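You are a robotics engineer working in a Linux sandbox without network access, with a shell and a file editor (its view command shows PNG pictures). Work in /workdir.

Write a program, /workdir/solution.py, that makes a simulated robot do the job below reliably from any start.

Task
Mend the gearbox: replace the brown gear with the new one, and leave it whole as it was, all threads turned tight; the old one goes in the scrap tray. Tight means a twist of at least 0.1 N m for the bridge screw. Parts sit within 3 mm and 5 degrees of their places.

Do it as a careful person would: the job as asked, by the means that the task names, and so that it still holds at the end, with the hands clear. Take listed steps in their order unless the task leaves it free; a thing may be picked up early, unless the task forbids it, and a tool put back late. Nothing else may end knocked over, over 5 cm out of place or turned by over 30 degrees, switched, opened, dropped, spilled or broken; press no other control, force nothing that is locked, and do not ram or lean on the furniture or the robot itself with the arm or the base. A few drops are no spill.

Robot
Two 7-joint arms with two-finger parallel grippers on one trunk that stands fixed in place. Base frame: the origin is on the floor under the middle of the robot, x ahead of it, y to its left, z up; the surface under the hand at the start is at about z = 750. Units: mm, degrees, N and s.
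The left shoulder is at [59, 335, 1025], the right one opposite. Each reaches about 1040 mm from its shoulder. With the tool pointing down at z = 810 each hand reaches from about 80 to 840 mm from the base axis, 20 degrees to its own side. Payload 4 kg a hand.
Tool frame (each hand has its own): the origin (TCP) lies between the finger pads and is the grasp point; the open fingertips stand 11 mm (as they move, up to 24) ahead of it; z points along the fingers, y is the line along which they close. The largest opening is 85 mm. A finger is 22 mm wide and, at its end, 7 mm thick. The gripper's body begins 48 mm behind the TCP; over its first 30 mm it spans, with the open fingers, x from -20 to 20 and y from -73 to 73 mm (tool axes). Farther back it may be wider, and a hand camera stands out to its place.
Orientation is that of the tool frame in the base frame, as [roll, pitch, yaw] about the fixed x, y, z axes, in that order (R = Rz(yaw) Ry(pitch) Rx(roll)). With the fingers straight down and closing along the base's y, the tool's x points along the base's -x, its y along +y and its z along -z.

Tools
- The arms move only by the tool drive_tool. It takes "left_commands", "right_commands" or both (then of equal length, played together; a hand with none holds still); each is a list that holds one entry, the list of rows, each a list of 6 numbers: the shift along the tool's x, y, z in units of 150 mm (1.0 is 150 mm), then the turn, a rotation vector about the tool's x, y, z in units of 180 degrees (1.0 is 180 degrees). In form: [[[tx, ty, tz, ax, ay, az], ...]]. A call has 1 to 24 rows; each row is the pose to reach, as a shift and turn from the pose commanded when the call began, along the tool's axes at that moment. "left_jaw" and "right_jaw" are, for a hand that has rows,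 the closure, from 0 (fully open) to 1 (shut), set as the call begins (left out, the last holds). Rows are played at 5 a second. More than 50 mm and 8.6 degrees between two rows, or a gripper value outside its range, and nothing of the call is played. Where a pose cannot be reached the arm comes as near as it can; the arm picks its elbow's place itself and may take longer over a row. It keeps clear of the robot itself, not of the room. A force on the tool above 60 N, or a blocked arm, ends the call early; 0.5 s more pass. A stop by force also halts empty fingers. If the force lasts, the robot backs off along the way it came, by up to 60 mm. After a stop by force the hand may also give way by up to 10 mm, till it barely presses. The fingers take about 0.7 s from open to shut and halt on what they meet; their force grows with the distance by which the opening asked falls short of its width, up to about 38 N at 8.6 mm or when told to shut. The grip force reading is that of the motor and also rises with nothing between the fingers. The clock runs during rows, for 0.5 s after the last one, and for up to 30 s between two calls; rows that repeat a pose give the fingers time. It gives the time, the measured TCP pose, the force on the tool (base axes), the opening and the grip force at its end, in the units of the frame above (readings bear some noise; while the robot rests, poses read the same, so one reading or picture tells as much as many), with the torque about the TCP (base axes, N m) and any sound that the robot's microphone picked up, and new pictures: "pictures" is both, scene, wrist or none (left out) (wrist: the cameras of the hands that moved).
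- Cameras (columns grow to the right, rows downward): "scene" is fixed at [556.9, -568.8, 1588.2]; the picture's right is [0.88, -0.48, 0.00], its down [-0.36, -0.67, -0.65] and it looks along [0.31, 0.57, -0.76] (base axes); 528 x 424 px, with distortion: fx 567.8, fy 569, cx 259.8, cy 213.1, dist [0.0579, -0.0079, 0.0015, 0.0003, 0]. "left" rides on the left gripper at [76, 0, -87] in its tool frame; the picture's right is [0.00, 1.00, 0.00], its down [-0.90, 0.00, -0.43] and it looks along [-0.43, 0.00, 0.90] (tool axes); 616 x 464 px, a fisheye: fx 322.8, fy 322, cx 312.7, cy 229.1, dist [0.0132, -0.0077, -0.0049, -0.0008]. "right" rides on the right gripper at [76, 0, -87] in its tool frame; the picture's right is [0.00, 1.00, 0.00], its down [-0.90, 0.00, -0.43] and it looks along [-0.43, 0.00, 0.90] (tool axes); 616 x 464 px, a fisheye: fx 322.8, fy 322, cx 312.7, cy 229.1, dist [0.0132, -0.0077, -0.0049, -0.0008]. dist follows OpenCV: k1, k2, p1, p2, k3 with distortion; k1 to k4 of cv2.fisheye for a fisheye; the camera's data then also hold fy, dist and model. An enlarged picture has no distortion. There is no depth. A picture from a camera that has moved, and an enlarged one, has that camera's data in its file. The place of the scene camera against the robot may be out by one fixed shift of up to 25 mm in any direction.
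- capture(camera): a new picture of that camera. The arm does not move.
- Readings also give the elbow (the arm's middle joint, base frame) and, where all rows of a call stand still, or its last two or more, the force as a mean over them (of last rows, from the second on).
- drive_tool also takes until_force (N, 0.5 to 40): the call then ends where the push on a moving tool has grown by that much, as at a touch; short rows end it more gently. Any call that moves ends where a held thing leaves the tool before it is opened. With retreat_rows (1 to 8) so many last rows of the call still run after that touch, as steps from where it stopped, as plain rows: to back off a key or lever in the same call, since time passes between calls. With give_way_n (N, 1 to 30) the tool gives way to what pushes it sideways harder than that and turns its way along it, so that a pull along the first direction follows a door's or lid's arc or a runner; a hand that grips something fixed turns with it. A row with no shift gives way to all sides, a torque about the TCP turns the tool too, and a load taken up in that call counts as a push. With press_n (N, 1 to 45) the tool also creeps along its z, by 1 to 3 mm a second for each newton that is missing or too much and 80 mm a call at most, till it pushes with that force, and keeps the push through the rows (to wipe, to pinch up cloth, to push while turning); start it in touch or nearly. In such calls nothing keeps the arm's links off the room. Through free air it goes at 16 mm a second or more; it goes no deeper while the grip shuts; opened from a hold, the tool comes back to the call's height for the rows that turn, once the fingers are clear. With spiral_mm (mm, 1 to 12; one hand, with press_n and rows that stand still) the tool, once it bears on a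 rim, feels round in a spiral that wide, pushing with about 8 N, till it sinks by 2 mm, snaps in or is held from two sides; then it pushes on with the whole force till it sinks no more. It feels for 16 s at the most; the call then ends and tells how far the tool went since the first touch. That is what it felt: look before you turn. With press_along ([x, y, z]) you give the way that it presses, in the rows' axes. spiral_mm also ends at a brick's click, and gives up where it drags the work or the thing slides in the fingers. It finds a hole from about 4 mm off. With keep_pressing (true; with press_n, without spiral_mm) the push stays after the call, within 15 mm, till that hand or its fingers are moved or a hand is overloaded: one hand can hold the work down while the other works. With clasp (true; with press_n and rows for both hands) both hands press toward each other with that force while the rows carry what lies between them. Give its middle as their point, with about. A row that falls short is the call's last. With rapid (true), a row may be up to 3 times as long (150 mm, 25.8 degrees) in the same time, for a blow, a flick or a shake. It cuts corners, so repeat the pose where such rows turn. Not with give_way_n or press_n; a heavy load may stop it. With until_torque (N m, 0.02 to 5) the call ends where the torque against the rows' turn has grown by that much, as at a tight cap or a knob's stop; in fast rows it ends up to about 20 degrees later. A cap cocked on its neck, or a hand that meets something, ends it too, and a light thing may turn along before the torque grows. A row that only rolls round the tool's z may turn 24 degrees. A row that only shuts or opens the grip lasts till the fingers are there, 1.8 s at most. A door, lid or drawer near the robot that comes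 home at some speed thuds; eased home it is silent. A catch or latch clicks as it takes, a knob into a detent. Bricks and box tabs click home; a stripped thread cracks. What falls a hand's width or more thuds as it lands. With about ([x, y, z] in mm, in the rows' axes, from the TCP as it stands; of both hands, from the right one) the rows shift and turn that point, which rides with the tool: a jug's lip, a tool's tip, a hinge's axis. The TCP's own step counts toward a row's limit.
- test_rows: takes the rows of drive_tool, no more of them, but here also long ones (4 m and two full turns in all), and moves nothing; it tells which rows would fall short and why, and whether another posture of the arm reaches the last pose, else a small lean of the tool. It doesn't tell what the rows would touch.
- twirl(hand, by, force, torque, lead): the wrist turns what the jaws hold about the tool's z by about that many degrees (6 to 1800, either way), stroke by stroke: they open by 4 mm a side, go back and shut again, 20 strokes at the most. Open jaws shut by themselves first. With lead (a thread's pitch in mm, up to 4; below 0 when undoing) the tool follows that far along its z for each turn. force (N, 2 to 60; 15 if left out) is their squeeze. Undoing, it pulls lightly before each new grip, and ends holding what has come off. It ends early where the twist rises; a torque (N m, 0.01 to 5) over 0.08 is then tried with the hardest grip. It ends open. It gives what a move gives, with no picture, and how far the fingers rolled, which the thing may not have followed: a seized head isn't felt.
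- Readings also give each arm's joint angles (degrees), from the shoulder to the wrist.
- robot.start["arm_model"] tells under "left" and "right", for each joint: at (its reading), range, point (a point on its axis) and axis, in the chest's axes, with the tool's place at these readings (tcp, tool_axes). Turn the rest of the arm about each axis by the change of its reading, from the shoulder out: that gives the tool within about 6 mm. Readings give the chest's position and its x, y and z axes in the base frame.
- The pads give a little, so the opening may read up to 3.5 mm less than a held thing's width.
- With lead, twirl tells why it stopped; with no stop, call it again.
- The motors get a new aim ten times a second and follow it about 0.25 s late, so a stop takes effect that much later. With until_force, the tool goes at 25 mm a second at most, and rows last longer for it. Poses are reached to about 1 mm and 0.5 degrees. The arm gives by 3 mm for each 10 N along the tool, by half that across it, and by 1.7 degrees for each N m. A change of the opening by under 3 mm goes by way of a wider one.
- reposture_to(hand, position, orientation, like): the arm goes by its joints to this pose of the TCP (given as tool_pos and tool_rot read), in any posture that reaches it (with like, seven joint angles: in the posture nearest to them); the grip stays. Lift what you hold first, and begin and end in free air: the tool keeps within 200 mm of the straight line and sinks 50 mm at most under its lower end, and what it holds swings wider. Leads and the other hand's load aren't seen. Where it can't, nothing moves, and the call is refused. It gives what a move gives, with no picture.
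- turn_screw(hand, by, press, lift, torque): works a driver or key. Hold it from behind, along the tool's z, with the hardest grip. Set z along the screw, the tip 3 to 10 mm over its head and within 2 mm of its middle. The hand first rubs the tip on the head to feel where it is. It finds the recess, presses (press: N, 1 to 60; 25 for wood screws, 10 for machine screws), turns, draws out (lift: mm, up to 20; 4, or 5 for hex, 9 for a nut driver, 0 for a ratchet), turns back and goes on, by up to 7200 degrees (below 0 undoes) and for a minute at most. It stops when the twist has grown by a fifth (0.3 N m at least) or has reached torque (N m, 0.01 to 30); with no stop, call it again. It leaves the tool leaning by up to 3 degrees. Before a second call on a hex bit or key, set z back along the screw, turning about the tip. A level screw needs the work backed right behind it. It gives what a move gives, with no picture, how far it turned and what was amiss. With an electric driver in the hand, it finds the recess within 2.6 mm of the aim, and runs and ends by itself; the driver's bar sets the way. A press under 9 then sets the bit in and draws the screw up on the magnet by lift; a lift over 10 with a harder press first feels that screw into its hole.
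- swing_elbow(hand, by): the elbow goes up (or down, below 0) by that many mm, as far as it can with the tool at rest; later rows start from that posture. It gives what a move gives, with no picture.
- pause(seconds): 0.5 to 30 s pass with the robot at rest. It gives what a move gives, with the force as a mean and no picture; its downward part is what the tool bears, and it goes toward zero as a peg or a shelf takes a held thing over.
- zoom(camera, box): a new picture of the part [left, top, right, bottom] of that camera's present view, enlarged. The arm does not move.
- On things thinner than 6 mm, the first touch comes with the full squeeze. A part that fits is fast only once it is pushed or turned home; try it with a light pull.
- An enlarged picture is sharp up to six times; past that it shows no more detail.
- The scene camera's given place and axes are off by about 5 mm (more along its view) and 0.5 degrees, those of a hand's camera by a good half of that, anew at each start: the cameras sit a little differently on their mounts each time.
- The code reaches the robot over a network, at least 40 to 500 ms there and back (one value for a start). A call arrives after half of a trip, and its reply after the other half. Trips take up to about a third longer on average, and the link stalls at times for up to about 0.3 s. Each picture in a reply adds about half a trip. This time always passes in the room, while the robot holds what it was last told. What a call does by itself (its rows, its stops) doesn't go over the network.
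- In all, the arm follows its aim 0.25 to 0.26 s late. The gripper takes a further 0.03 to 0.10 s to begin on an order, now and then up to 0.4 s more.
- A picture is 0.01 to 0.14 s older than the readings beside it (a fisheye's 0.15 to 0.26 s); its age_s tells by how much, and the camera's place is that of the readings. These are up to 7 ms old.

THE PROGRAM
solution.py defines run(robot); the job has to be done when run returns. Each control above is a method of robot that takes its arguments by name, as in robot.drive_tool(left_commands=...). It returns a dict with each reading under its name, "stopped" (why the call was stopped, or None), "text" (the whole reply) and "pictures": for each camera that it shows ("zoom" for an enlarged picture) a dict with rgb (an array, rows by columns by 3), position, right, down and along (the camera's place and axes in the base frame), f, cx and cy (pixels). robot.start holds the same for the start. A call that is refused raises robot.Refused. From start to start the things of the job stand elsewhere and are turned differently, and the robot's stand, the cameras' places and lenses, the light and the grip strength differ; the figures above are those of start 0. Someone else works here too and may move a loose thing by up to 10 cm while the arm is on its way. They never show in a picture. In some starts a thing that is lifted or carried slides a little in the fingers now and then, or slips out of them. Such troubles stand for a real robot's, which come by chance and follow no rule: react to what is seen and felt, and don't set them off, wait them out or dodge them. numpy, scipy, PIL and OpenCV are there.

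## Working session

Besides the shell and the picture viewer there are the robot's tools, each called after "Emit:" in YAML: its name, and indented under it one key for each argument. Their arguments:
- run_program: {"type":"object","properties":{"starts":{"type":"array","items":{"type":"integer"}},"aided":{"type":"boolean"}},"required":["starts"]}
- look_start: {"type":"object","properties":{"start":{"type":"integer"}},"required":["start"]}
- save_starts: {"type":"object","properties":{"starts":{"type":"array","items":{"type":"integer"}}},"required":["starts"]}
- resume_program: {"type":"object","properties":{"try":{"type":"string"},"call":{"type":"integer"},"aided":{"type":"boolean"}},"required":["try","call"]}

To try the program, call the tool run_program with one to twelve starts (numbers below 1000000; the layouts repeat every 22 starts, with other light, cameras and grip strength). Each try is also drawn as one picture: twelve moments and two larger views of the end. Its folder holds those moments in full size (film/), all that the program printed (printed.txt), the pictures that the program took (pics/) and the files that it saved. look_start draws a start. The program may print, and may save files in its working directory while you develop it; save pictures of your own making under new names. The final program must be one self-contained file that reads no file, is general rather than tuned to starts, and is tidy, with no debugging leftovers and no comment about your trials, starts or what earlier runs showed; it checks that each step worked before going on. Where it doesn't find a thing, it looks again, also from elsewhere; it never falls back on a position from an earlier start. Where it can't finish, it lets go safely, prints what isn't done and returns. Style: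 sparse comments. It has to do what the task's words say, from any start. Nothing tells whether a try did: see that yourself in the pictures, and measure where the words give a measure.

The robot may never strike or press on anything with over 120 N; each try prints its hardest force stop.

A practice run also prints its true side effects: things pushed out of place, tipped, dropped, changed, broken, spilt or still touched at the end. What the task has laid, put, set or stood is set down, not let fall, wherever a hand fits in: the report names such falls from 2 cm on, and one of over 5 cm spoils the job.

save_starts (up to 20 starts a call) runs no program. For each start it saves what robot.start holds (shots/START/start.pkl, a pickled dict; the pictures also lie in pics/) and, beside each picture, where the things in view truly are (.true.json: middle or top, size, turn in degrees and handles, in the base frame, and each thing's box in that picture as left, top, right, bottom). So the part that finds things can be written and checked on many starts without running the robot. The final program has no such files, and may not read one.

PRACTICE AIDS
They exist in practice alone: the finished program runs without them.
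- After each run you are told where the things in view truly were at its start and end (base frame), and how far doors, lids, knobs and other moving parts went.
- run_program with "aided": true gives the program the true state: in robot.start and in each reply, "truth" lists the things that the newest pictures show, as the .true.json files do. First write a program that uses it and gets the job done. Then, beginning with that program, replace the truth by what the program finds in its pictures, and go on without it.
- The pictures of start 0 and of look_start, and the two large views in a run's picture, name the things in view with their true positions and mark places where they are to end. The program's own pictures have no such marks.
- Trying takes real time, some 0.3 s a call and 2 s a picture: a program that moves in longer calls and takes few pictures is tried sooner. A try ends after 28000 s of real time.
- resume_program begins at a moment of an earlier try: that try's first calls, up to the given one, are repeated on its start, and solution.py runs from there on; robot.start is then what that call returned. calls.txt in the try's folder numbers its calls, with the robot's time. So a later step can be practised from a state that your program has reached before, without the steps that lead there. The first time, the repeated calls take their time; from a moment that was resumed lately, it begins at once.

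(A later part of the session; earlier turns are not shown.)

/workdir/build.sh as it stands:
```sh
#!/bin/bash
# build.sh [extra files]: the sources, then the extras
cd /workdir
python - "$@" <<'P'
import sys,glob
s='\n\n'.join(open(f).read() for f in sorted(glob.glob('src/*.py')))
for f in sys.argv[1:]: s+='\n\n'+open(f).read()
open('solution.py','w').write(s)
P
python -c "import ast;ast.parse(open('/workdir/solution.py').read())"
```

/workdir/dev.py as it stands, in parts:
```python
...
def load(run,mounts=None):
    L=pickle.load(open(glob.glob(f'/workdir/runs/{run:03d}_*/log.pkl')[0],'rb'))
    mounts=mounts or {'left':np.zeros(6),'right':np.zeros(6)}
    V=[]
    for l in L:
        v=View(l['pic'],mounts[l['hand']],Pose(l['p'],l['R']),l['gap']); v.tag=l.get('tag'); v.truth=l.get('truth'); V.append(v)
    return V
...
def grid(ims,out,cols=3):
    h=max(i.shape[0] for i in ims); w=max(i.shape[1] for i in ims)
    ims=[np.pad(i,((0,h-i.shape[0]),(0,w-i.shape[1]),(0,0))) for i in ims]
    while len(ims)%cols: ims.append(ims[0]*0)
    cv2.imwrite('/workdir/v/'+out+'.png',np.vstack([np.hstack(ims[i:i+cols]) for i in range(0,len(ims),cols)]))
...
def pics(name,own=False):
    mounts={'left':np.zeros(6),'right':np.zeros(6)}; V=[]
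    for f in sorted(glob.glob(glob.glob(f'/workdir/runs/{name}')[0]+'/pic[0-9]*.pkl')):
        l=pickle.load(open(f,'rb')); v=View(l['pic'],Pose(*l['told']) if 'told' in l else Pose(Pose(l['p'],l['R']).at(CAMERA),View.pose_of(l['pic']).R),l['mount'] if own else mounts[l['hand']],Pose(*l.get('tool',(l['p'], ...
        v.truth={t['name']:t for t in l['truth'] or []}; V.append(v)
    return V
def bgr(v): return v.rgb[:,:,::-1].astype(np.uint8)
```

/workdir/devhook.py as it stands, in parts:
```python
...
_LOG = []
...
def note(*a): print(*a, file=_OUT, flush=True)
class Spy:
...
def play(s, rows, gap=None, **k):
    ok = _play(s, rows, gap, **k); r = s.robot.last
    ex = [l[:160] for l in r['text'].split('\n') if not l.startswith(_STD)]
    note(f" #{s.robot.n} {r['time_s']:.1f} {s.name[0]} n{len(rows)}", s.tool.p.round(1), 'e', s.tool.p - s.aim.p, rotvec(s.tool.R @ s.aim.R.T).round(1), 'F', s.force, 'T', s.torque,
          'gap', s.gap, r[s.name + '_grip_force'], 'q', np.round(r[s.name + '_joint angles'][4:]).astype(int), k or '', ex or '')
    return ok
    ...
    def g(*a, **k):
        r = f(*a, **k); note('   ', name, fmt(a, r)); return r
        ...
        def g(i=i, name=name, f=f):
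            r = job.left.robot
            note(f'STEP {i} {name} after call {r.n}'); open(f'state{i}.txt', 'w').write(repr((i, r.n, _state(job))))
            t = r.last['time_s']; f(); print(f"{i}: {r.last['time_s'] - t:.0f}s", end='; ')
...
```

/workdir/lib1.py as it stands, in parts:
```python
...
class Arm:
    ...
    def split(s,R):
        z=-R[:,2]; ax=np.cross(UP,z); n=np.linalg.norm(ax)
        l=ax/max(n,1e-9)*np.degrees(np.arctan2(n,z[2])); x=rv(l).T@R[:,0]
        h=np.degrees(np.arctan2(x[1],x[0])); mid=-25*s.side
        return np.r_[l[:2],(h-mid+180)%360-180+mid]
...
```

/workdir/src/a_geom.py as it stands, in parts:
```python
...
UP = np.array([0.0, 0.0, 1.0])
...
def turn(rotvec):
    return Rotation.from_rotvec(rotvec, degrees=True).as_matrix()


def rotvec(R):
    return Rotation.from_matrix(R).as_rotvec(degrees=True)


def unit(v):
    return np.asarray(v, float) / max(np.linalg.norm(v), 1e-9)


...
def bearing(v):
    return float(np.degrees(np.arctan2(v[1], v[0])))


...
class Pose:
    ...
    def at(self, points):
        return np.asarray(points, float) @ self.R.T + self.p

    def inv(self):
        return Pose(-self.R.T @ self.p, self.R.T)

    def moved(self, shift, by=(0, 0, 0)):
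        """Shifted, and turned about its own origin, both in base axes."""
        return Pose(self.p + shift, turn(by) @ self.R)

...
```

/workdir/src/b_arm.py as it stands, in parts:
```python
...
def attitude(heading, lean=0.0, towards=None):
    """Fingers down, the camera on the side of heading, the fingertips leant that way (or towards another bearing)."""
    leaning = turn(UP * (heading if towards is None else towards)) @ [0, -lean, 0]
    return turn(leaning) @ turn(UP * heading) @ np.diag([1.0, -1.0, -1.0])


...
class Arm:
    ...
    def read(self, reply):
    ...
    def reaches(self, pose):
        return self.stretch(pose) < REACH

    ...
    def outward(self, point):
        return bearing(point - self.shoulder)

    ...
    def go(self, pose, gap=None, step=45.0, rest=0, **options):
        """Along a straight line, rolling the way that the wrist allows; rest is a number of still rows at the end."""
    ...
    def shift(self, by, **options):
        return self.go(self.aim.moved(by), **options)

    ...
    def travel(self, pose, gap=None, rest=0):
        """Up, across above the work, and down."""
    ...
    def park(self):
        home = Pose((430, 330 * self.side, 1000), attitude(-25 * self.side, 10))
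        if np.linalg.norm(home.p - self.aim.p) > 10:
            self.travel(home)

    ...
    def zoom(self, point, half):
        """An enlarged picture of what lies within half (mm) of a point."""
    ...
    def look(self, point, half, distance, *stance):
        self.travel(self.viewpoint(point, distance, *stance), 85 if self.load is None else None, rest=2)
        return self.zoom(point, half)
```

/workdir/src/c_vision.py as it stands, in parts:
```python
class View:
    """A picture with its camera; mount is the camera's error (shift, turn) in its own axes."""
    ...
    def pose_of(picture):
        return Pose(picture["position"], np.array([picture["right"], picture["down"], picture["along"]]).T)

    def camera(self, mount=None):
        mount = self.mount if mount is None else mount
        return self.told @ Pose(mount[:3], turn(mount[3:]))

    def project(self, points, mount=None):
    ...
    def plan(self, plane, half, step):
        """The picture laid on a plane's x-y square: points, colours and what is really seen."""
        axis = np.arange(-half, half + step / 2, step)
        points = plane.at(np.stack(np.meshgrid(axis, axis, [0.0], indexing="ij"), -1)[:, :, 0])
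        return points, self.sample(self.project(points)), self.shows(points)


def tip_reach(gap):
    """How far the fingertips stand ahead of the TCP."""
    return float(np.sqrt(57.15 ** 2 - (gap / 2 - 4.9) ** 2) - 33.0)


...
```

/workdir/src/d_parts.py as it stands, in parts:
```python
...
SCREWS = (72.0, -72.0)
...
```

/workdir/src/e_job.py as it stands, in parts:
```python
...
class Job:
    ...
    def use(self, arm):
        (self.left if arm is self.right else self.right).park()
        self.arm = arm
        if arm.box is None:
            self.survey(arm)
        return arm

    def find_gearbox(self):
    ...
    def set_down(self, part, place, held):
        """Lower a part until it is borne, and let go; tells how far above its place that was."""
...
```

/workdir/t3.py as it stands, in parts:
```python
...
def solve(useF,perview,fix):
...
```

```bash
cd /workdir && cat > tight.py <<'E'
import re,sys,glob
for d in sorted(glob.glob(f'runs/{sys.argv[1]}_*')):
    t=open(d+'/log.txt').read()
    for st in ('STEP 9','STEP 10'):
        if st not in t: continue
        part=t.split(st+' ')[1].split('STEP')[0]
        out=[];g=[]
        for l in part.split('\n'):
            m=re.search(r' ([lr]) n(\d+) \[(.*?)\] e .* gap (\S+) (\S+) q \[(.*?)\] (.*)',l)
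            if not m: continue
            th=re.search(r"until_torque': ([\d.]+)",l)
            if th:
                stop='T' if 'torque grew' in l else 'L' if 'left the tool' in l else '?' if 'stopped' in l else '-'
                row=re.search(r'in row (\d+)',l)
                out.append((th.group(1)[1:] if th.group(1)!='0.07' else '')+stop+(row.group(1) if row else '')); g.append(float(m.group(5))); h=m.group(1)
            elif 'until_force' in l and float(m.group(4))<2 and 'stopped' in l: out.append(f"h{float(m.group(3).split()[2])-873.1:.1f}")
        print(d[9:],st[5:],h,f'{sorted(g)[len(g)//2]:.0f}N',' '.join(out))
E
python tight.py 014
```

```text
start0 9 l 38N - - - - - - T13 h3.9 .08T3 .1T4 .12T12 .14- .14T8 .16T18
start0 10 r 38N - - - - T10 - T9 h4.1 .08- .1- .12- .14- .14- .16-
start1 9 l 28N - - - - - - T13 h3.7 .08T2 .1T9 .12T18 .14- .14- .16-
start1 10 r 28N - - T13 - - - T13 h3.7 .08T3 .1- .12T19 .14T17 .14- .16-
start11 9 l 33N - - - - - - T13 h3.6 .08T2 .1T15 .12T15 .14T21 .14T14 .16-
start11 10 r 33N - - - - - - T13 h3.7 .08T3 .1T3 .12T7 .14T17 .14- .16-
start13 9 r 41N - - - - - - T13 h3.7 .08T2 .1- .12T24 .14T15 .14T17 .16-
start13 10 r 41N T9 - - T7 T3 T3 h6.9 T3 h6.8 T2 h6.8 T12 h5.9 - - T9 h3.8 .08- .1T5 .12T8 .14T19 .14T14 .16T18
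start14 9 l 26N - - - - T12 - - T3 h3.7 .08T7 .1T12 .12T17 .14- .14- .16-
start14 10 r 26N T11 T13 - - T11 - - T7 h3.9 .08T4 .1- .12- .14- .14- .16-
start2 9 l 39N T8 - T10 T3 T3 T3 h7.5 - - - - T7 h3.6 .08T11 .1- .12T5 .14- .14T8 .16-
start2 10 l 39N T2 T2 T2 T2 T3 T3 h9.5 T13 h8.6 T2 h8.2 - T13 h6.6 - - - L3 h3.8 .08T15 .1T16 .12T16 .14T20 .14T15 .16-
start3 9 l 39N - - T13 - T3 T4 h6.0 - - T10 h3.9 .08T14 .1T15 .12T16 .14- .14T11 .16-
start3 10 r 39N - - - - - - T13 h3.7 .08- .1T4 .12T16 .14T15 .14T14 .16-
start5 9 l 40N - - - - T7 T2 h5.7 T3 h5.7 T3 h5.7 - - T4 h3.8 .08T6 .1T3 .12T3 .14- .14T8 .16-
start5 10 r 40N - - T12 - T3 T4 h6.0 - T5 h4.9 - T4 h3.8 .08- .1T24 .12T5 .14T15 .14T15 .16T17
start6 9 l 44N - - - - - T10 h4.7 - T4 h3.7 .08T9 .1T3 .12T4 .14T3 .14- .16-
start6 10 r 44N - - - T11 T3 T3 h6.3 T10 h5.4 - - T6 h3.6 .08T4 .1T7 .12T14 .14T16 .14T15 .16T15
start9 9 l 22N - T4 T3 T2 T2 T3 h8.3 T3 h8.1 T13 h7.2 - T8 h5.9 T12 h5.1 T3 h5.4 - T13 h3.7 .08T8 .1T18 .12- .14- .14- .16-
start9 10 l 22N - - - - T2 T3 h6.1 - - T11 h3.6 .08T2 .1T9 .12- .14- .14- .16-
```

```bash
cd /workdir && cat > x1.py <<'E'
def _exp(job):
    job.find_gearbox(); arm = job.arm; box = arm.box
    d = box.at([-74, -188, -76])
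    arm.look(d, 130, 220, -90, 20)
    arm.zoom(box.at([-74, -280, -76]), 25)
    arm.look(d, 130, 220, 0, 35)
    arm.zoom(box.at([-74, -280, -76]), 25)
    arm.zoom(box.at([-74, -135, -76]), 70)
    arm.look(box.at([-74, -285, -76]), 25, 150, -90, 10)
    arm.look(box.at([-74, -270, -76]), 30, 170, 30, 45)
    arm.look(box.at([0, -72, 3]), 15, 150, 0, 20)
    arm.look(box.at([0, -72, 3]), 15, 150, 30, 45)
Job.steps = lambda job: [('exp', lambda: _exp(job))]
E
./build.sh devhook.py x1.py
```

```text
(no output)
```

Emit:
run_program:
  starts: [8]
  aided: true

```text
start 8: the program ran to its end; ended at 58 s after 38 calls; force stops 0; side effects: none; picture: runs/015_start8/film.png
truly, at the start (base frame, mm): new gear middle [706.0, -166.0, 773.0], turned 171.0 degrees; blue output gear middle [646.0, -6.0, 832.0], turned 3.0 degrees; red bearing bridge middle [646.0, 28.0, 852.0], turned -90.0 degrees; bridge screw middle [646.0, 100.0, 844.0], turned -90.0 degrees; bridge screw middle [646.0, -44.0, 844.0], turned -90.0 degrees; brown gear middle [646.0, 32.0, 827.0], turned 84.0 degrees; drive scrap top [640.0, 292.0, 762.0], turned -90.0 degrees; yellow cross screwdriver middle [572.0, -160.0, 773.0], turned -90.0 degrees; gearbox frame middle [646.0, 28.0, 803.0], turned -90.0 degrees; repair board middle [620.0, 30.0, 759.0], turned -90.0 degrees; ball bearing middle [785.0, -150.0, 753.0], turned -90.0 degrees; green idler wheel middle [800.0, -210.0, 756.0], turned -90.0 degrees; scrap tray middle [640.0, 292.0, 770.0], turned -90.0 degrees; parts scale tare button middle [789.0, -65.0, 769.0], slid to -0.0 (shut 0.0, open 2.0)
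truly, at the end (base frame, mm): new gear middle [706.0, -166.0, 773.0], turned 171.0 degrees; blue output gear middle [646.0, -6.0, 832.0], turned 3.0 degrees; red bearing bridge middle [646.0, 28.0, 852.0], turned -90.0 degrees; bridge screw middle [646.0, 100.0, 844.0], turned -90.0 degrees; bridge screw middle [646.0, -44.0, 844.0], turned -90.0 degrees; brown gear middle [646.0, 32.0, 827.0], turned 84.0 degrees; drive scrap top [640.0, 292.0, 762.0], turned -90.0 degrees; scrap tray middle [640.0, 292.0, 770.0], turned -90.0 degrees; yellow cross screwdriver middle [572.0, -160.0, 773.0], turned -90.0 degrees; gearbox frame middle [646.0, 28.0, 803.0], turned -90.0 degrees; repair board middle [620.0, 30.0, 759.0], turned -90.0 degrees; thumb nut middle [800.0, 410.0, 764.0], turned -63.0 degrees
truly, parts that move: parts scale tare button slides from 0 (shut) to 2 (open) mm: -0 at the start, -0 to -0 on the way, -0 at the end; tight bore of the green idler wheel slides from 0 (shut) to 5 (open) mm: 0 at the start, 0 to 0 on the way, 0 at the end
```

```bash
cd /workdir && python - <<'E'
exec(open('dev.py').read())
V=pics('015_start8',True)
grid([bgr(v) for v in V[4:]],'a',3)
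E
```

```text
(no output)
```

View /workdir/v/a.png

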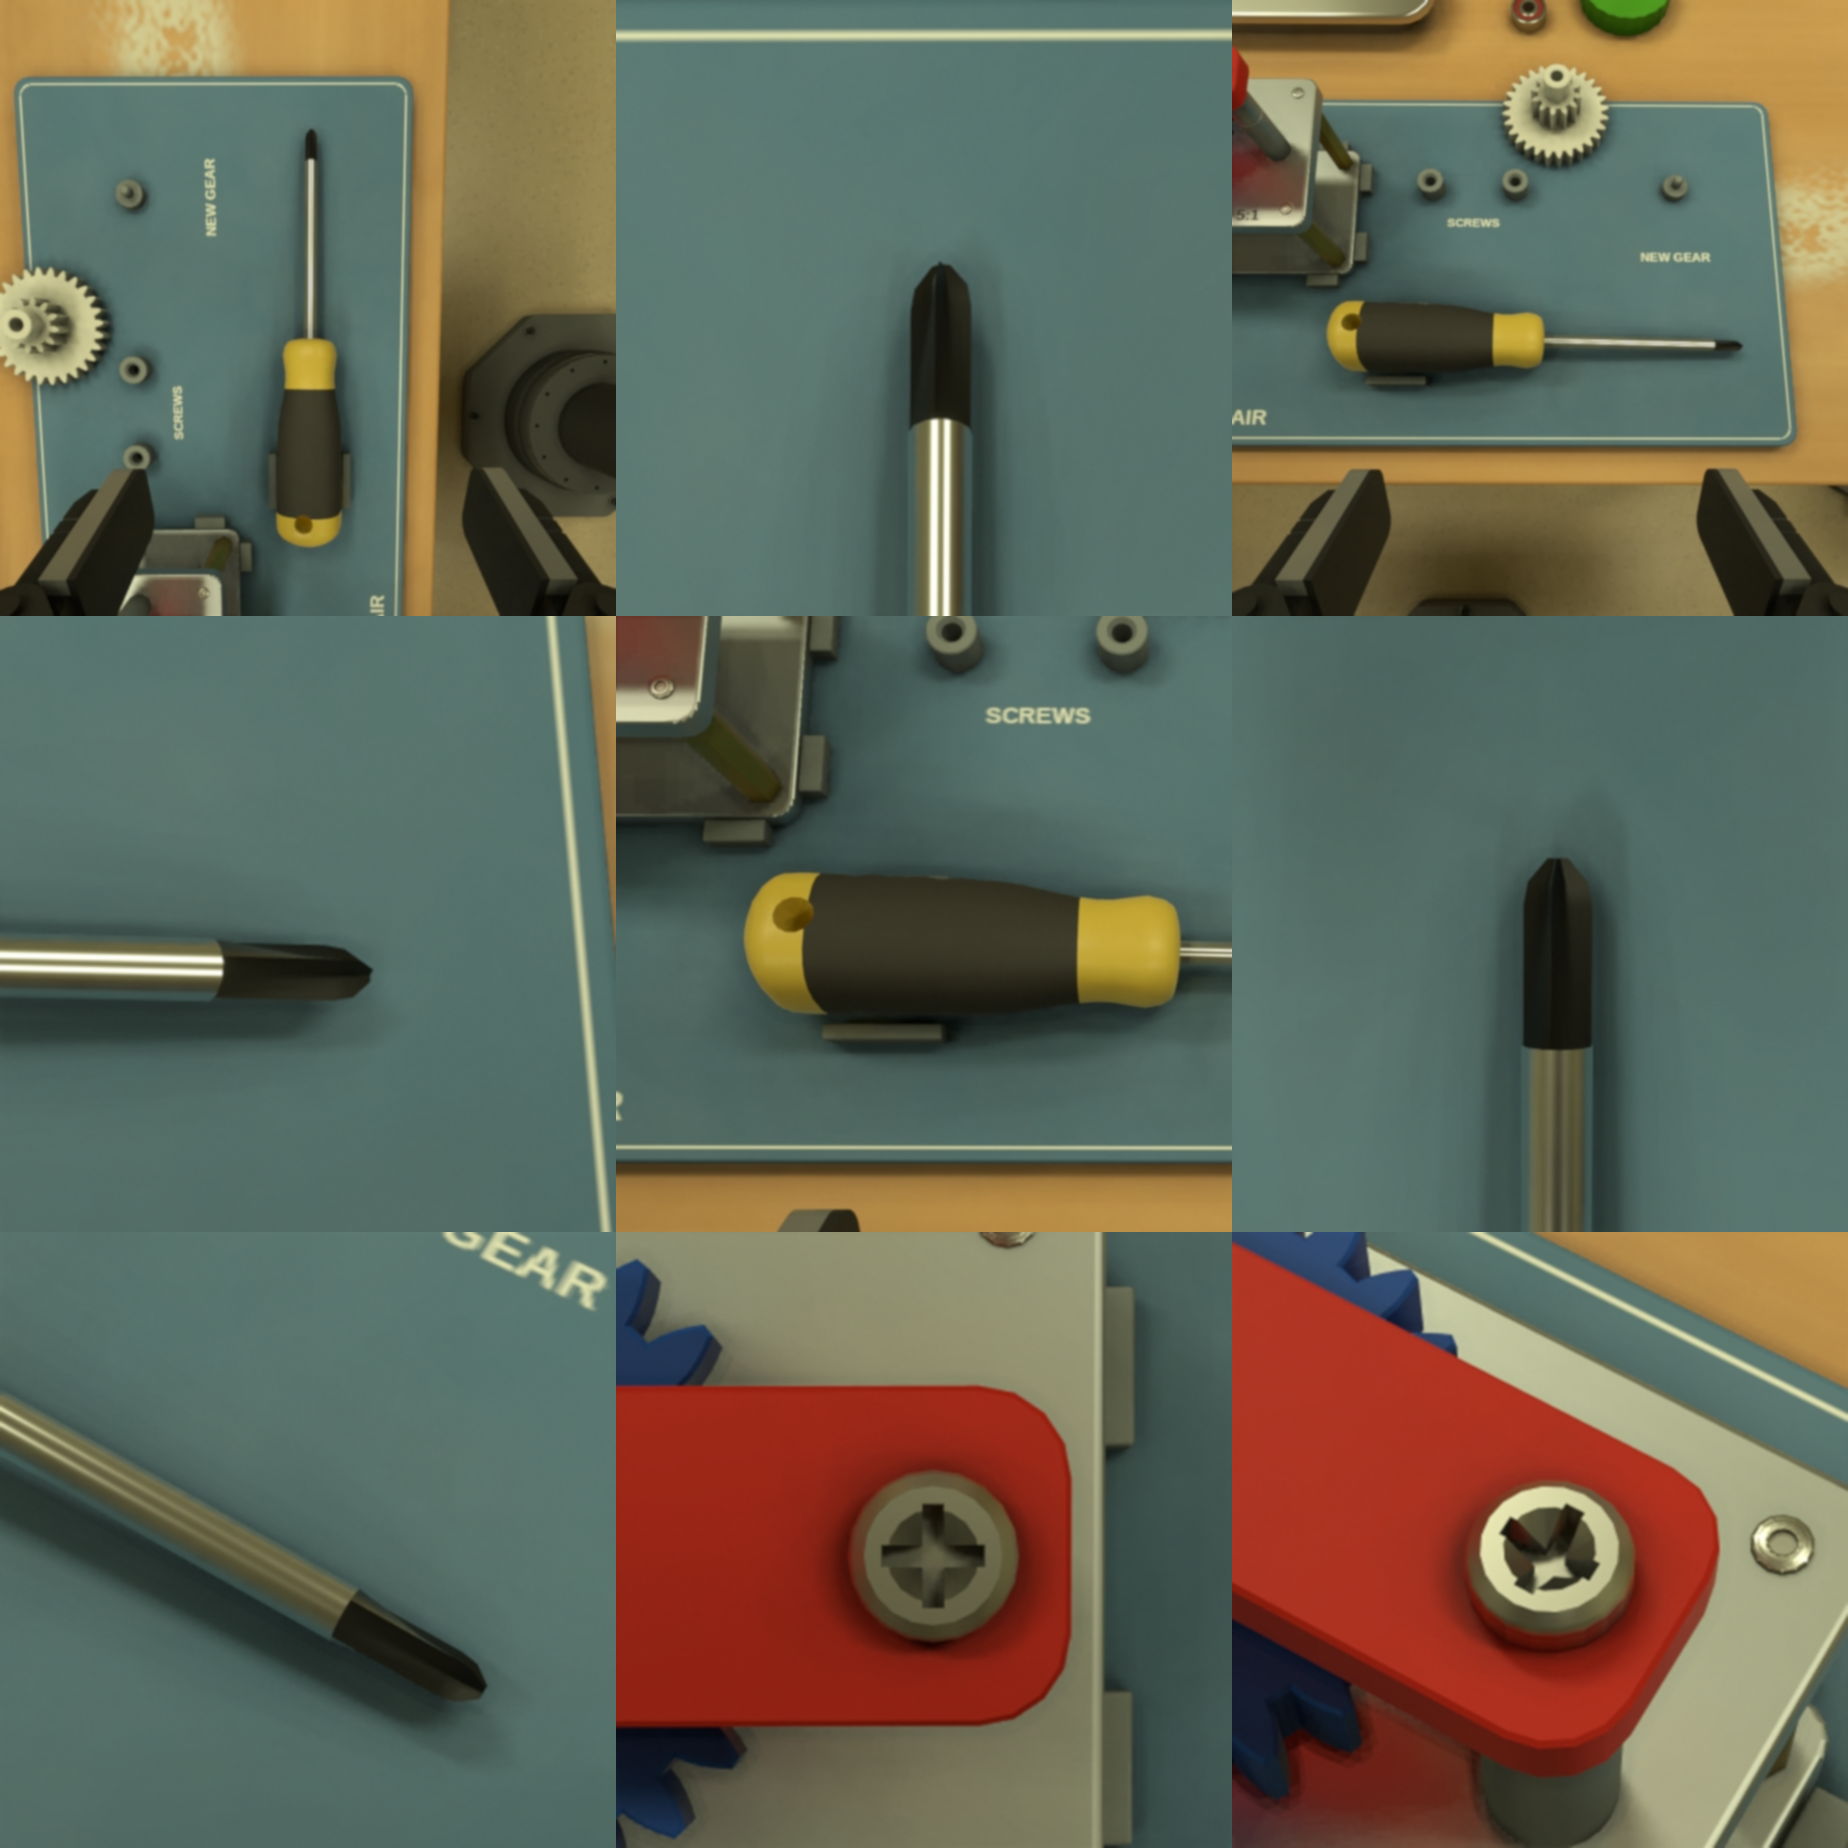

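```bash
cd /workdir && python - <<'E'
exec(open('dev.py').read())
V=pics('015_start8',True)[4:]
def ray(v,u):
    c=v.camera(); d=v.data
    return c.p, unit(c.R@[(u[0]-d['cx'])/d['f'],(u[1]-d['cy'])/d['f'],1])
def tri(obs):
    A=np.zeros((3,3));b=np.zeros(3)
    R=[ray(V[i],(u[0]%616,u[1]%616)) for i,u in obs]
    for p,d in R: M=np.eye(3)-np.outer(d,d);A+=M;b+=M@p
    x=np.linalg.solve(A,b); return x-[646,28,849],[round(np.linalg.norm(np.cross(x-p,d)),2) for p,d in R]
print('tip',tri([(0,(311.5,128)),(1,(941,263)),(2,(1742,346)),(3,(373,971)),(5,(1557,857)),(6,(486,1690))]))
print('junction',tri([(1,(941,424)),(3,(218,970)),(5,(1557,1047)),(6,(345,1614))]))
print('collar front',tri([(0,(310,339)),(2,(1544,341)),(4,(1180,951))]))
# top-down plan of the driver's plane
ims=[]
for i in (0,2):
    pts,col,seen=V[i].plan(Pose((646-74,28-188,773)),110,0.25)
    ims.append(np.ascontiguousarray(col[280:600,:,::-1]).astype(np.uint8))
for im in ims:
    for k in range(0,881,40): cv2.line(im,(k,0),(k,12),(0,0,255),1); cv2.putText(im,str(int(k/4-110-188)),(k-14,26),0,0.33,(0,0,255))
grid([cv2.resize(i,None,fx=1.6,fy=1.6) for i in ims],'a',1)
E
```

```text
tip (array([ -75.08, -290.06,  -85.16]), [np.float64(0.2), np.float64(0.44), np.float64(0.26), np.float64(0.49), np.float64(0.47), np.float64(0.46)])
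junction (array([ -75.22, -274.2 ,  -83.26]), [np.float64(0.35), np.float64(0.55), np.float64(0.69), np.float64(0.47)])
collar front (array([ -74.39, -187.84,  -79.27]), [np.float64(0.69), np.float64(0.45), np.float64(0.39)])
```

View /workdir/v/a.png

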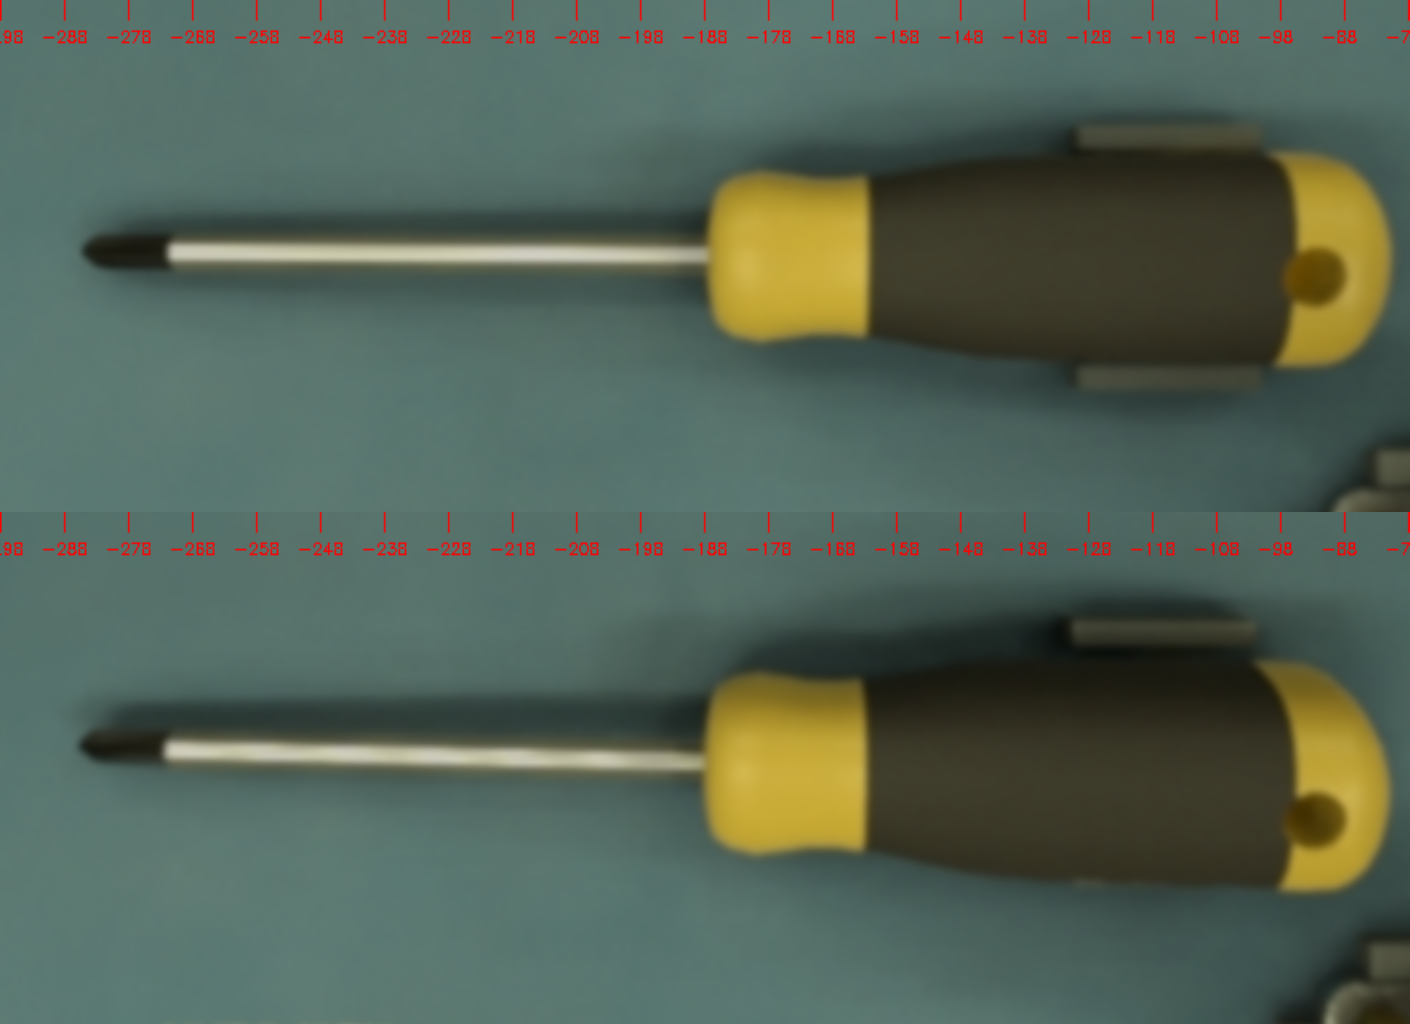

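```bash
cd /workdir && python - <<'E'
import pickle,numpy as np
np.set_printoptions(precision=2,suppress=True,linewidth=200)
s=pickle.load(open('shots/0/start.pkl','rb'))
for k,v in s['arm_model']['left'].items(): print(k,np.array(v).tolist() if not isinstance(v,str) else v)
print(s['arm_model']['right']['range'], s.keys())
import json,glob
C=set()
for i in range(22):
    d=json.load(open(sorted(glob.glob(f'shots/{i}/**/*scene*.true.json',recursive=True))[0]))
    d=d if isinstance(d,list) else d.get('things',d)
    c=[t['centre'] for t in d if t['name']=='red bearing bridge']; dr=[(t['centre'],t['yaw']) for t in d if 'driver' in t['name']]
    print(i,c[0][:2],np.array(dr[0][0])-c[0] if dr else None,end=' | ')
E
grep -h "joints allow" -r runs/010_start2/*.txt | head -3
```

```text
at [-6.25, 18.15, -23.63, 81.68, 7.25, 81.68, 162.64]
range [[-175.0, 175.0], [-126.0, 126.0], [-175.0, 175.0], [2.0, 145.0], [-175.0, 175.0], [-117.0, 117.0], [-175.0, 175.0]]
point [[60.0, 330.0, -128.4], [59.4, 335.3, 0.0], [123.9, 348.8, 199.9], [187.2, 349.9, 400.6], [382.3, 282.2, 371.2], [482.2, 250.8, 355.9], [482.2, 250.6, 188.4]]
axis [[0.0, 0.0, -1.0], [-0.1089, 0.994, 0.0], [0.3096, 0.0339, 0.9503], [0.2787, 0.9522, -0.1248], [0.9443, -0.2954, -0.1448], [0.2986, 0.9544, 0.0], [-0.0001, 0.0, -1.0]]
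slides [False, False, False, False, False, False, False]
tcp [482.2, 250.6, 46.4]
tool_axes [[-1.0, 0.0002, 0.0001], [0.0002, 1.0, 0.0], [-0.0001, 0.0, -1.0]]
[[-175.0, 175.0], [-126.0, 126.0], [-175.0, 175.0], [2.0, 145.0], [-175.0, 175.0], [-117.0, 117.0], [-175.0, 175.0]] dict_keys(['stopped', 'text', 'time_s', 'left_tool_pos', 'left_tool_rot', 'left_ft_force', 'left_ft_torque', 'left_finger_gap', 'left_grip_force', 'left_joint angles', 'left_elbow', 'right_tool_pos', 'right_tool_rot', 'right_ft_force', 'right_ft_torque', 'right_finger_gap', 'right_grip_force', 'right_joint angles', 'right_elbow', 'chest position', 'chest axes', 'pictures', 'arm_model'])
0 [646.0, -22.0] [ -74. -188.  -79.] | 1 [646.0, -22.0] [ -74. -188.  -79.] | 2 [696.0, 78.0] [ -74. -188.  -79.] | 3 [696.0, -22.0] [ -74. -188.  -79.] | 4 [596.0, -72.0] [ -74. -188.  -79.] | 5 [696.0, 28.0] [ -74. -188.  -79.] | 6 [646.0, -22.0] [ -74. -188.  -79.] | 7 [696.0, -72.0] [ -74. -188.  -79.] | 8 [646.0, 28.0] [ -74. -188.  -79.] | 9 [696.0, 78.0] [ -74. -188.  -79.] | 10 [646.0, 28.0] [ -74. -188.  -79.] | 11 [596.0, 28.0] [ -74. -188.  -79.] | 12 [596.0, 28.0] [ -74. -188.  -79.] | 13 [646.0, -122.0] [ -74. -188.  -79.] | 14 [646.0, -72.0] [ -74. -188.  -79.] | 15 [646.0, -22.0] [ -74. -188.  -79.] | 16 [696.0, -72.0] [ -74. -188.  -79.] | 17 [696.0, -122.0] [ -74. -188.  -79.] | 18 [646.0, -72.0] [ -74. -188.  -79.] | 19 [646.0, -22.0] [ -74. -188.  -79.] | 20 [696.0, -122.0] [ -74. -188.  -79.] | 21 [596.0, 78.0] [ -74. -188.  -79.] | 
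```

```bash
cd /workdir && python - <<'E'
import pickle,numpy as np
for i in range(0,22,2):
    s=pickle.load(open(f'shots/{i}/start.pkl','rb'))['pictures']['scene']
    print(i,s['position'],np.round(s['along'],2),s['f'],s.get('model'),end=' | ')
E
cat > x1.py <<'E'
def _exp(job):
    job.find_gearbox(); box = job.box
    heads = [box.at([0, y, 4]) for y in SCREWS]
    arm = job.use(min((job.left, job.right), key=lambda a: max(np.linalg.norm(h - a.shoulder) for h in heads)))
    other = job.left if arm is job.right else job.right
    other.travel(Pose((250, 560 * other.side, 1000), attitude(20 * other.side)))
    box = arm.box; r = arm.robot
    def say(tag, rep): note(tag, [l[:300] for l in rep['text'].split('\n') if not l.startswith(_STD)], rep.get(arm.name + '_joint angles'))
    scene = View(r.start['pictures']['scene'], View.pose_of(r.start['pictures']['scene']), np.zeros(6))
    def shot(point, half):
        u = scene.project(point); size = scene.data['f'] * half / np.linalg.norm(point - scene.told.p)
        rep = r.zoom(camera='scene', box=[int(v) for v in np.r_[u - size, u + size]])
        _LOG.append(0); _pk.dump(dict(pic=rep['pictures']['zoom'], tool=(arm.tool.p, arm.tool.R), box=(box.p, box.R), truth=rep.get('truth')), open(f'scene{len(_LOG):03d}.pkl', 'wb'))
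        note('SCENE', len(_LOG), [(t['centre'], t['yaw'], t['tilt']) for t in rep.get('truth') or [] if 'screw' in t['name']])
    shot(box.at([0, 0, -20]), 130)
    lying = Pose(box.at([-74.3, -142, -76.7]), box.R @ turn([3.3, 0, 0]))
    class DRIVER: name, width = 'driver', 32.5
    R = lying.R @ attitude(90)
    grip = Pose(lying.at([0, 0, -11]) - R[:, 2] * tip_reach(32.5), R)
    arm.travel(grip.moved(UP * 40), 45); arm.go(grip, step=3, until_force=5)
    arm.play(np.zeros((3, 6)), 0); arm.load = DRIVER
    held = arm.tool.inv() @ lying
    arm.shift(UP * 30, step=8)
    stand = box.at([-90, 0, 0])
    def tool(tip, beta):
        Rd = turn(UP * (beta + 90)) @ turn([90, 0, 0])
        return Pose(tip + UP * 148, Rd) @ held.inv()
    out = arm.outward(stand)
    arm.travel(Pose(np.r_[stand[:2] - [40, 0], 1060], attitude(out)))
    q = np.array(r.last[arm.name + '_joint angles']); note('q', q, 'target z axis', tool(stand, out).R[:, 2], tool(stand, out).R[:, 0])
    def repose(p, like):
        rep = r.reposture_to(hand=arm.name, position=p.p.tolist(), orientation=Rotation.from_matrix(p.R).as_euler('xyz', degrees=True).tolist(), like=list(map(float, like)))
        arm.read(rep); arm.aim = p; say('REPOSE', rep); note(rep['time_s'], arm.tool.p - p.p, arm.gap)
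    repose(tool(stand + UP * 70, out), np.r_[q[:4], 0, -60, 0])
    def follow(poses, **o):
        for i in range(0, len(poses), 24):
            rows = [arm.aim.inv() @ p for p in poses[i:i + 24]]
            if not arm.play([np.r_[x.p, rotvec(x.R)] for x in rows], **o): return False
        return True
    def glide(t0, b0, t1, b1, rest=2):
        n = int(max(np.linalg.norm(t1 - t0) / 30, abs(b1 - b0) / 6)) + 1
        follow([tool(t0 + (t1 - t0) * k, b0 + (b1 - b0) * k) for k in np.r_[np.linspace(0, 1, n + 1)[1:], np.ones(rest)]])
    tip, beta = stand + UP * 70, out
    for b in (out - 60, out):
        glide(tip, beta, stand + UP * 25, b); tip, beta = stand + UP * 25, b
        shot(tip + UP * 90, 115)
    for head in heads:
        out = arm.outward(head)
        glide(tip, beta, head + UP * 20, out - 20); tip, beta = head + UP * 20, out - 20
        glide(tip, beta, head + UP * 5, beta); tip = head + UP * 5
        shot(head + UP * 5, 45)
        b = max(b for b in range(0, 90, 2) if arm.reaches(tool(head, out + b))); note('psi', b)
        glide(tip, beta, tip, out + b); beta = out + b
        follow([tool(head + UP * h, beta) for h in np.arange(4, -8, -0.8)], until_force=4)
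        z = arm.tool.p[2] - tool(head, beta).p[2]; note('touch', z)
        press = (arm.aim.R.T @ -UP).tolist()
        arm.play(np.zeros((4, 6)), press_n=10, press_along=press)
        for k in range(6):
            z = arm.aim.p[2] - tool(head, beta).p[2]
            ok = follow([tool(head + UP * z, beta - a) for a in np.arange(3, 25, 3)], press_n=10, press_along=press, until_torque=0.22)
            beta = bearing(arm.tool.R[:, 2]); note('z', arm.tool.p[2] - tool(head, beta).p[2], 'psi', beta - out)
            if not ok: break
        follow([tool(head + UP * h, beta) for h in (0, 4, 10, 20)]); tip = head + UP * 20
        glide(tip, beta, tip, out - 20); beta = out - 20
        shot(head + UP * 10, 45)
    out = arm.outward(stand)
    for b in (out - 60, out):
        glide(tip, beta, stand + UP * 25, b); tip, beta = stand + UP * 25, b
        shot(tip + UP * 90, 115)
    glide(tip, beta, stand + UP * 70, out)
    repose(Pose(np.r_[stand[:2] - [40, 0], 1060], attitude(out)), q)
    job.set_down(DRIVER, lying, held)
    arm.park()
Job.steps = lambda job: [('exp', lambda: _exp(job))]
Job.recover = lambda job: 1 / 0
E
./build.sh devhook.py x1.py
```

```text
0 [ 556.9 -568.8 1588.2] [ 0.31  0.57 -0.76] 567.8 radial | 2 [ 421.7  789.1 1380.5] [ 0.42 -0.69 -0.59] 536.4 radial | 4 [ 160.1  493.8 1349.3] [ 0.6  -0.55 -0.58] 559.1 radial | 6 [ 502.3 -717.6 1349.1] [ 0.27  0.8  -0.54] 455.5 radial | 8 [ 474.3  577.5 1619.6] [ 0.26 -0.5  -0.82] 472.7 radial | 10 [ 567.4 -496.3 1553.7] [ 0.28  0.58 -0.76] 554.5 radial | 12 [ 385.2  802.4 1192.5] [ 0.29 -0.87 -0.39] 525.0 radial | 14 [ 435.3 -675.8 1495.1] [ 0.42  0.66 -0.62] 561.5 radial | 16 [ 340.  -575.7 1489.6] [ 0.54  0.54 -0.64] 567.8 radial | 18 [ 600.7  481.3 1633.3] [ 0.14 -0.56 -0.82] 459.3 radial | 20 [ 496.9 -687.1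 1494.1] [ 0.35  0.62 -0.7 ] 521.2 radial | 
```

Emit:
run_program:
  starts: [9,4,3,8]
  aided: true

```text
start 9: the program ran to its end; ended at 56 s after 28 calls; force stops 0; side effects: drive driver is still touched; picture: runs/016_start9/film.png
truly, at the start (base frame, mm): new gear middle [791.0, -95.0, 770.0], turned 6.0 degrees; blue output gear middle [696.0, 44.0, 832.0], turned 3.0 degrees; red bearing bridge middle [696.0, 78.0, 852.0], turned -90.0 degrees; bridge screw middle [696.0, 150.0, 844.0], turned -90.0 degrees; bridge screw middle [696.0, 6.0, 844.0], turned -90.0 degrees; brown gear middle [696.0, 82.0, 827.0], turned 84.0 degrees; drive scrap top [690.0, 342.0, 762.0], turned -90.0 degrees; scrap tray middle [690.0, 342.0, 770.0], turned -90.0 degrees; yellow cross screwdriver middle [622.0, -110.0, 773.0], turned -90.0 degrees; gearbox frame middle [696.0, 78.0, 803.0], turned -90.0 degrees; repair board middle [670.0, 80.0, 759.0], turned -90.0 degrees; thumb nut middle [850.0, 460.0, 764.0], turned -63.0 degrees; clamp plate middle [850.0, 460.0, 762.0], turned -63.0 degrees
truly, at the end (base frame, mm): new gear middle [791.0, -95.0, 770.0], turned 6.0 degrees; blue output gear middle [696.0, 44.0, 832.0], turned 3.0 degrees; red bearing bridge middle [696.0, 78.0, 852.0], turned -90.0 degrees; bridge screw middle [696.0, 150.0, 844.0], turned -90.0 degrees; bridge screw middle [696.0, 6.0, 844.0], turned -90.0 degrees; brown gear middle [696.0, 82.0, 827.0], turned 84.0 degrees; drive scrap top [690.0, 342.0, 762.0], turned -90.0 degrees; yellow cross screwdriver middle [523.0, 97.0, 1051.0], turned 156.0 degrees; gearbox frame middle [696.0, 78.0, 803.0], turned -90.0 degrees; repair board middle [670.0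, 80.0, 759.0], turned -90.0 degrees; parts scale tare button middle [839.0, -15.0, 769.0], slid to -0.0 (shut 0.0, open 2.0); scrap tray middle [690.0, 342.0, 770.0], turned -90.0 degrees; ball bearing middle [835.0, -100.0, 753.0], turned -90.0 degrees
truly, parts that move: parts scale tare button slides from 0 (shut) to 2 (open) mm: -0 at the start, -0 to -0 on the way, -0 at the end; tight bore of the green idler wheel slides from 0 (shut) to 5 (open) mm: 0 at the start, 0 to 0 on the way, 0 at the end
ERR Refused('it found no way there; nothing moved')

start 4: the program ran to its end; ended at 41 s after 20 calls; force stops 0; side effects: drive driver is still touched; picture: runs/016_start4/film.png
truly, at the start (base frame, mm): new gear middle [663.0, -268.0, 773.0], turned -57.0 degrees; blue output gear middle [596.0, -106.0, 832.0], turned 3.0 degrees; red bearing bridge middle [596.0, -72.0, 852.0], turned -90.0 degrees; bridge screw middle [596.0, 0.0, 844.0], turned -90.0 degrees; bridge screw middle [596.0, -144.0, 844.0], turned -90.0 degrees; brown gear middle [596.0, -68.0, 827.0], turned 84.0 degrees; drive scrap top [590.0, 192.0, 762.0], turned -90.0 degrees; yellow cross screwdriver middle [522.0, -260.0, 773.0], turned -90.0 degrees; gearbox frame middle [596.0, -72.0, 803.0], turned -90.0 degrees; repair board middle [570.0, -70.0, 759.0], turned -90.0 degrees; scrap tray middle [590.0, 192.0, 770.0], turned -90.0 degrees; ball bearing middle [735.0, -250.0, 753.0], turned -90.0 degrees; tight bore of the green idler wheel middle [750.0, -310.0, 758.0], slid to 0.0 (shut 0.0, open 5.0); green idler wheel middle [750.0, -310.0, 756.0], turned -90.0 degrees; parts scale tare button middle [739.0, -165.0, 769.0], slid to -0.0 (shut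 0.0, open 2.0)
truly, at the end (base frame, mm): new gear middle [663.0, -268.0, 773.0], turned -57.0 degrees; blue output gear middle [596.0, -106.0, 832.0], turned 3.0 degrees; red bearing bridge middle [596.0, -72.0, 852.0], turned -90.0 degrees; bridge screw middle [596.0, 0.0, 844.0], turned -90.0 degrees; bridge screw middle [596.0, -144.0, 844.0], turned -90.0 degrees; brown gear middle [596.0, -68.0, 827.0], turned 84.0 degrees; drive scrap top [590.0, 192.0, 762.0], turned -90.0 degrees; yellow cross screwdriver middle [426.0, -95.0, 1054.0], turned -149.0 degrees; gearbox frame middle [596.0, -72.0, 803.0], turned -90.0 degrees; repair board middle [570.0, -70.0, 759.0], turned -90.0 degrees; parts scale tare button middle [739.0, -165.0, 769.0], slid to -0.0 (shut 0.0, open 2.0); scrap tray middle [590.0, 192.0, 770.0], turned -90.0 degrees; ball bearing middle [735.0, -250.0, 753.0], turned -90.0 degrees
truly, parts that move: tight bore of the green idler wheel slides from 0 (shut) to 5 (open) mm: 0 at the start, 0 to 0 on the way, 0 at the end; parts scale tare button slides from 0 (shut) to 2 (open) mm: -0 at the start, -0 to -0 on the way, -0 at the end
ERR Refused('it found no way there; nothing moved')

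start 3: the program ran to its end; ended at 41 s after 20 calls; force stops 0; side effects: drive driver is still touched; picture: runs/016_start3/film.png
truly, at the start (base frame, mm): new gear middle [768.0, -271.0, 773.0], turned 95.0 degrees; blue output gear middle [696.0, -56.0, 832.0], turned 3.0 degrees; red bearing bridge middle [696.0, -22.0, 852.0], turned -90.0 degrees; bridge screw middle [696.0, 50.0, 844.0], turned -90.0 degrees; bridge screw middle [696.0, -94.0, 844.0], turned -90.0 degrees; brown gear middle [696.0, -18.0, 827.0], turned 84.0 degrees; drive scrap top [690.0, 242.0, 762.0], turned -90.0 degrees; yellow cross screwdriver middle [622.0, -210.0, 773.0], turned -90.0 degrees; gearbox frame middle [696.0, -22.0, 803.0], turned -90.0 degrees
truly, at the end (base frame, mm): new gear middle [768.0, -271.0, 773.0], turned 95.0 degrees; blue output gear middle [696.0, -56.0, 832.0], turned 3.0 degrees; red bearing bridge middle [696.0, -22.0, 852.0], turned -90.0 degrees; bridge screw middle [696.0, 50.0, 844.0], turned -90.0 degrees; bridge screw middle [696.0, -94.0, 844.0], turned -90.0 degrees; brown gear middle [696.0, -18.0, 827.0], turned 84.0 degrees; drive scrap top [690.0, 242.0, 762.0], turned -90.0 degrees; yellow cross screwdriver middle [525.0, -43.0, 1051.0], turned -150.0 degrees; gearbox frame middle [696.0, -22.0, 803.0], turned -90.0 degrees; repair board middle [670.0, -20.0, 759.0], turned -90.0 degrees; parts scale tare button middle [839.0, -115.0, 769.0], slid to -0.0 (shut 0.0, open 2.0); scrap tray middle [690.0, 242.0, 770.0], turned -90.0 degrees; ball bearing middle [835.0, -200.0, 753.0], turned -90.0 degrees
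truly, parts that move: parts scale tare button slides from 0 (shut) to 2 (open) mm: -0 at the start, -0 to -0 on the way, -0 at the end; tight bore of the green idler wheel slides from 0 (shut) to 5 (open) mm: 0 at the start, 0 to 0 on the way, 0 at the end
ERR Refused('it found no way there; nothing moved')

start 8: the program ran to its end; ended at 54 s after 27 calls; force stops 0; side effects: drive driver is still touched; picture: runs/016_start8/film.png
truly, at the start (base frame, mm): new gear middle [706.0, -166.0, 773.0], turned 171.0 degrees; blue output gear middle [646.0, -6.0, 832.0], turned 3.0 degrees; red bearing bridge middle [646.0, 28.0, 852.0], turned -90.0 degrees; bridge screw middle [646.0, 100.0, 844.0], turned -90.0 degrees; bridge screw middle [646.0, -44.0, 844.0], turned -90.0 degrees; brown gear middle [646.0, 32.0, 827.0], turned 84.0 degrees; drive scrap top [640.0, 292.0, 762.0], turned -90.0 degrees; yellow cross screwdriver middle [572.0, -160.0, 773.0], turned -90.0 degrees; gearbox frame middle [646.0, 28.0, 803.0], turned -90.0 degrees; repair board middle [620.0, 30.0, 759.0], turned -90.0 degrees; ball bearing middle [785.0, -150.0, 753.0], turned -90.0 degrees; green idler wheel middle [800.0, -210.0, 756.0], turned -90.0 degrees; scrap tray middle [640.0, 292.0, 770.0], turned -90.0 degrees; parts scale tare button middle [789.0, -65.0, 769.0], slid to -0.0 (shut 0.0, open 2.0)
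truly, at the end (base frame, mm): new gear middle [706.0, -166.0, 773.0], turned 171.0 degrees; blue output gear middle [646.0, -6.0, 832.0], turned 3.0 degrees; red bearing bridge middle [646.0, 28.0, 852.0], turned -90.0 degrees; bridge screw middle [646.0, 100.0, 844.0], turned -90.0 degrees; bridge screw middle [646.0, -44.0, 844.0], turned -90.0 degrees; brown gear middle [646.0, 32.0, 827.0], turned 84.0 degrees; drive scrap top [640.0, 292.0, 762.0], turned -90.0 degrees; yellow cross screwdriver middle [476.0, 52.0, 1051.0], turned 149.0 degrees; gearbox frame middle [646.0, 28.0, 803.0], turned -90.0 degrees; repair board middle [620.0, 30.0, 759.0], turned -90.0 degrees; parts scale tare button middle [789.0, -65.0, 769.0], slid to -0.0 (shut 0.0, open 2.0); scrap tray middle [640.0, 292.0, 770.0], turned -90.0 degrees; ball bearing middle [785.0, -150.0, 753.0], turned -90.0 degrees
truly, parts that move: parts scale tare button slides from 0 (shut) to 2 (open) mm: -0 at the start, -0 to -0 on the way, -0 at the end; tight bore of the green idler wheel slides from 0 (shut) to 5 (open) mm: 0 at the start, 0 to 0 on the way, 0 at the end
ERR Refused('it found no way there; nothing moved')
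```

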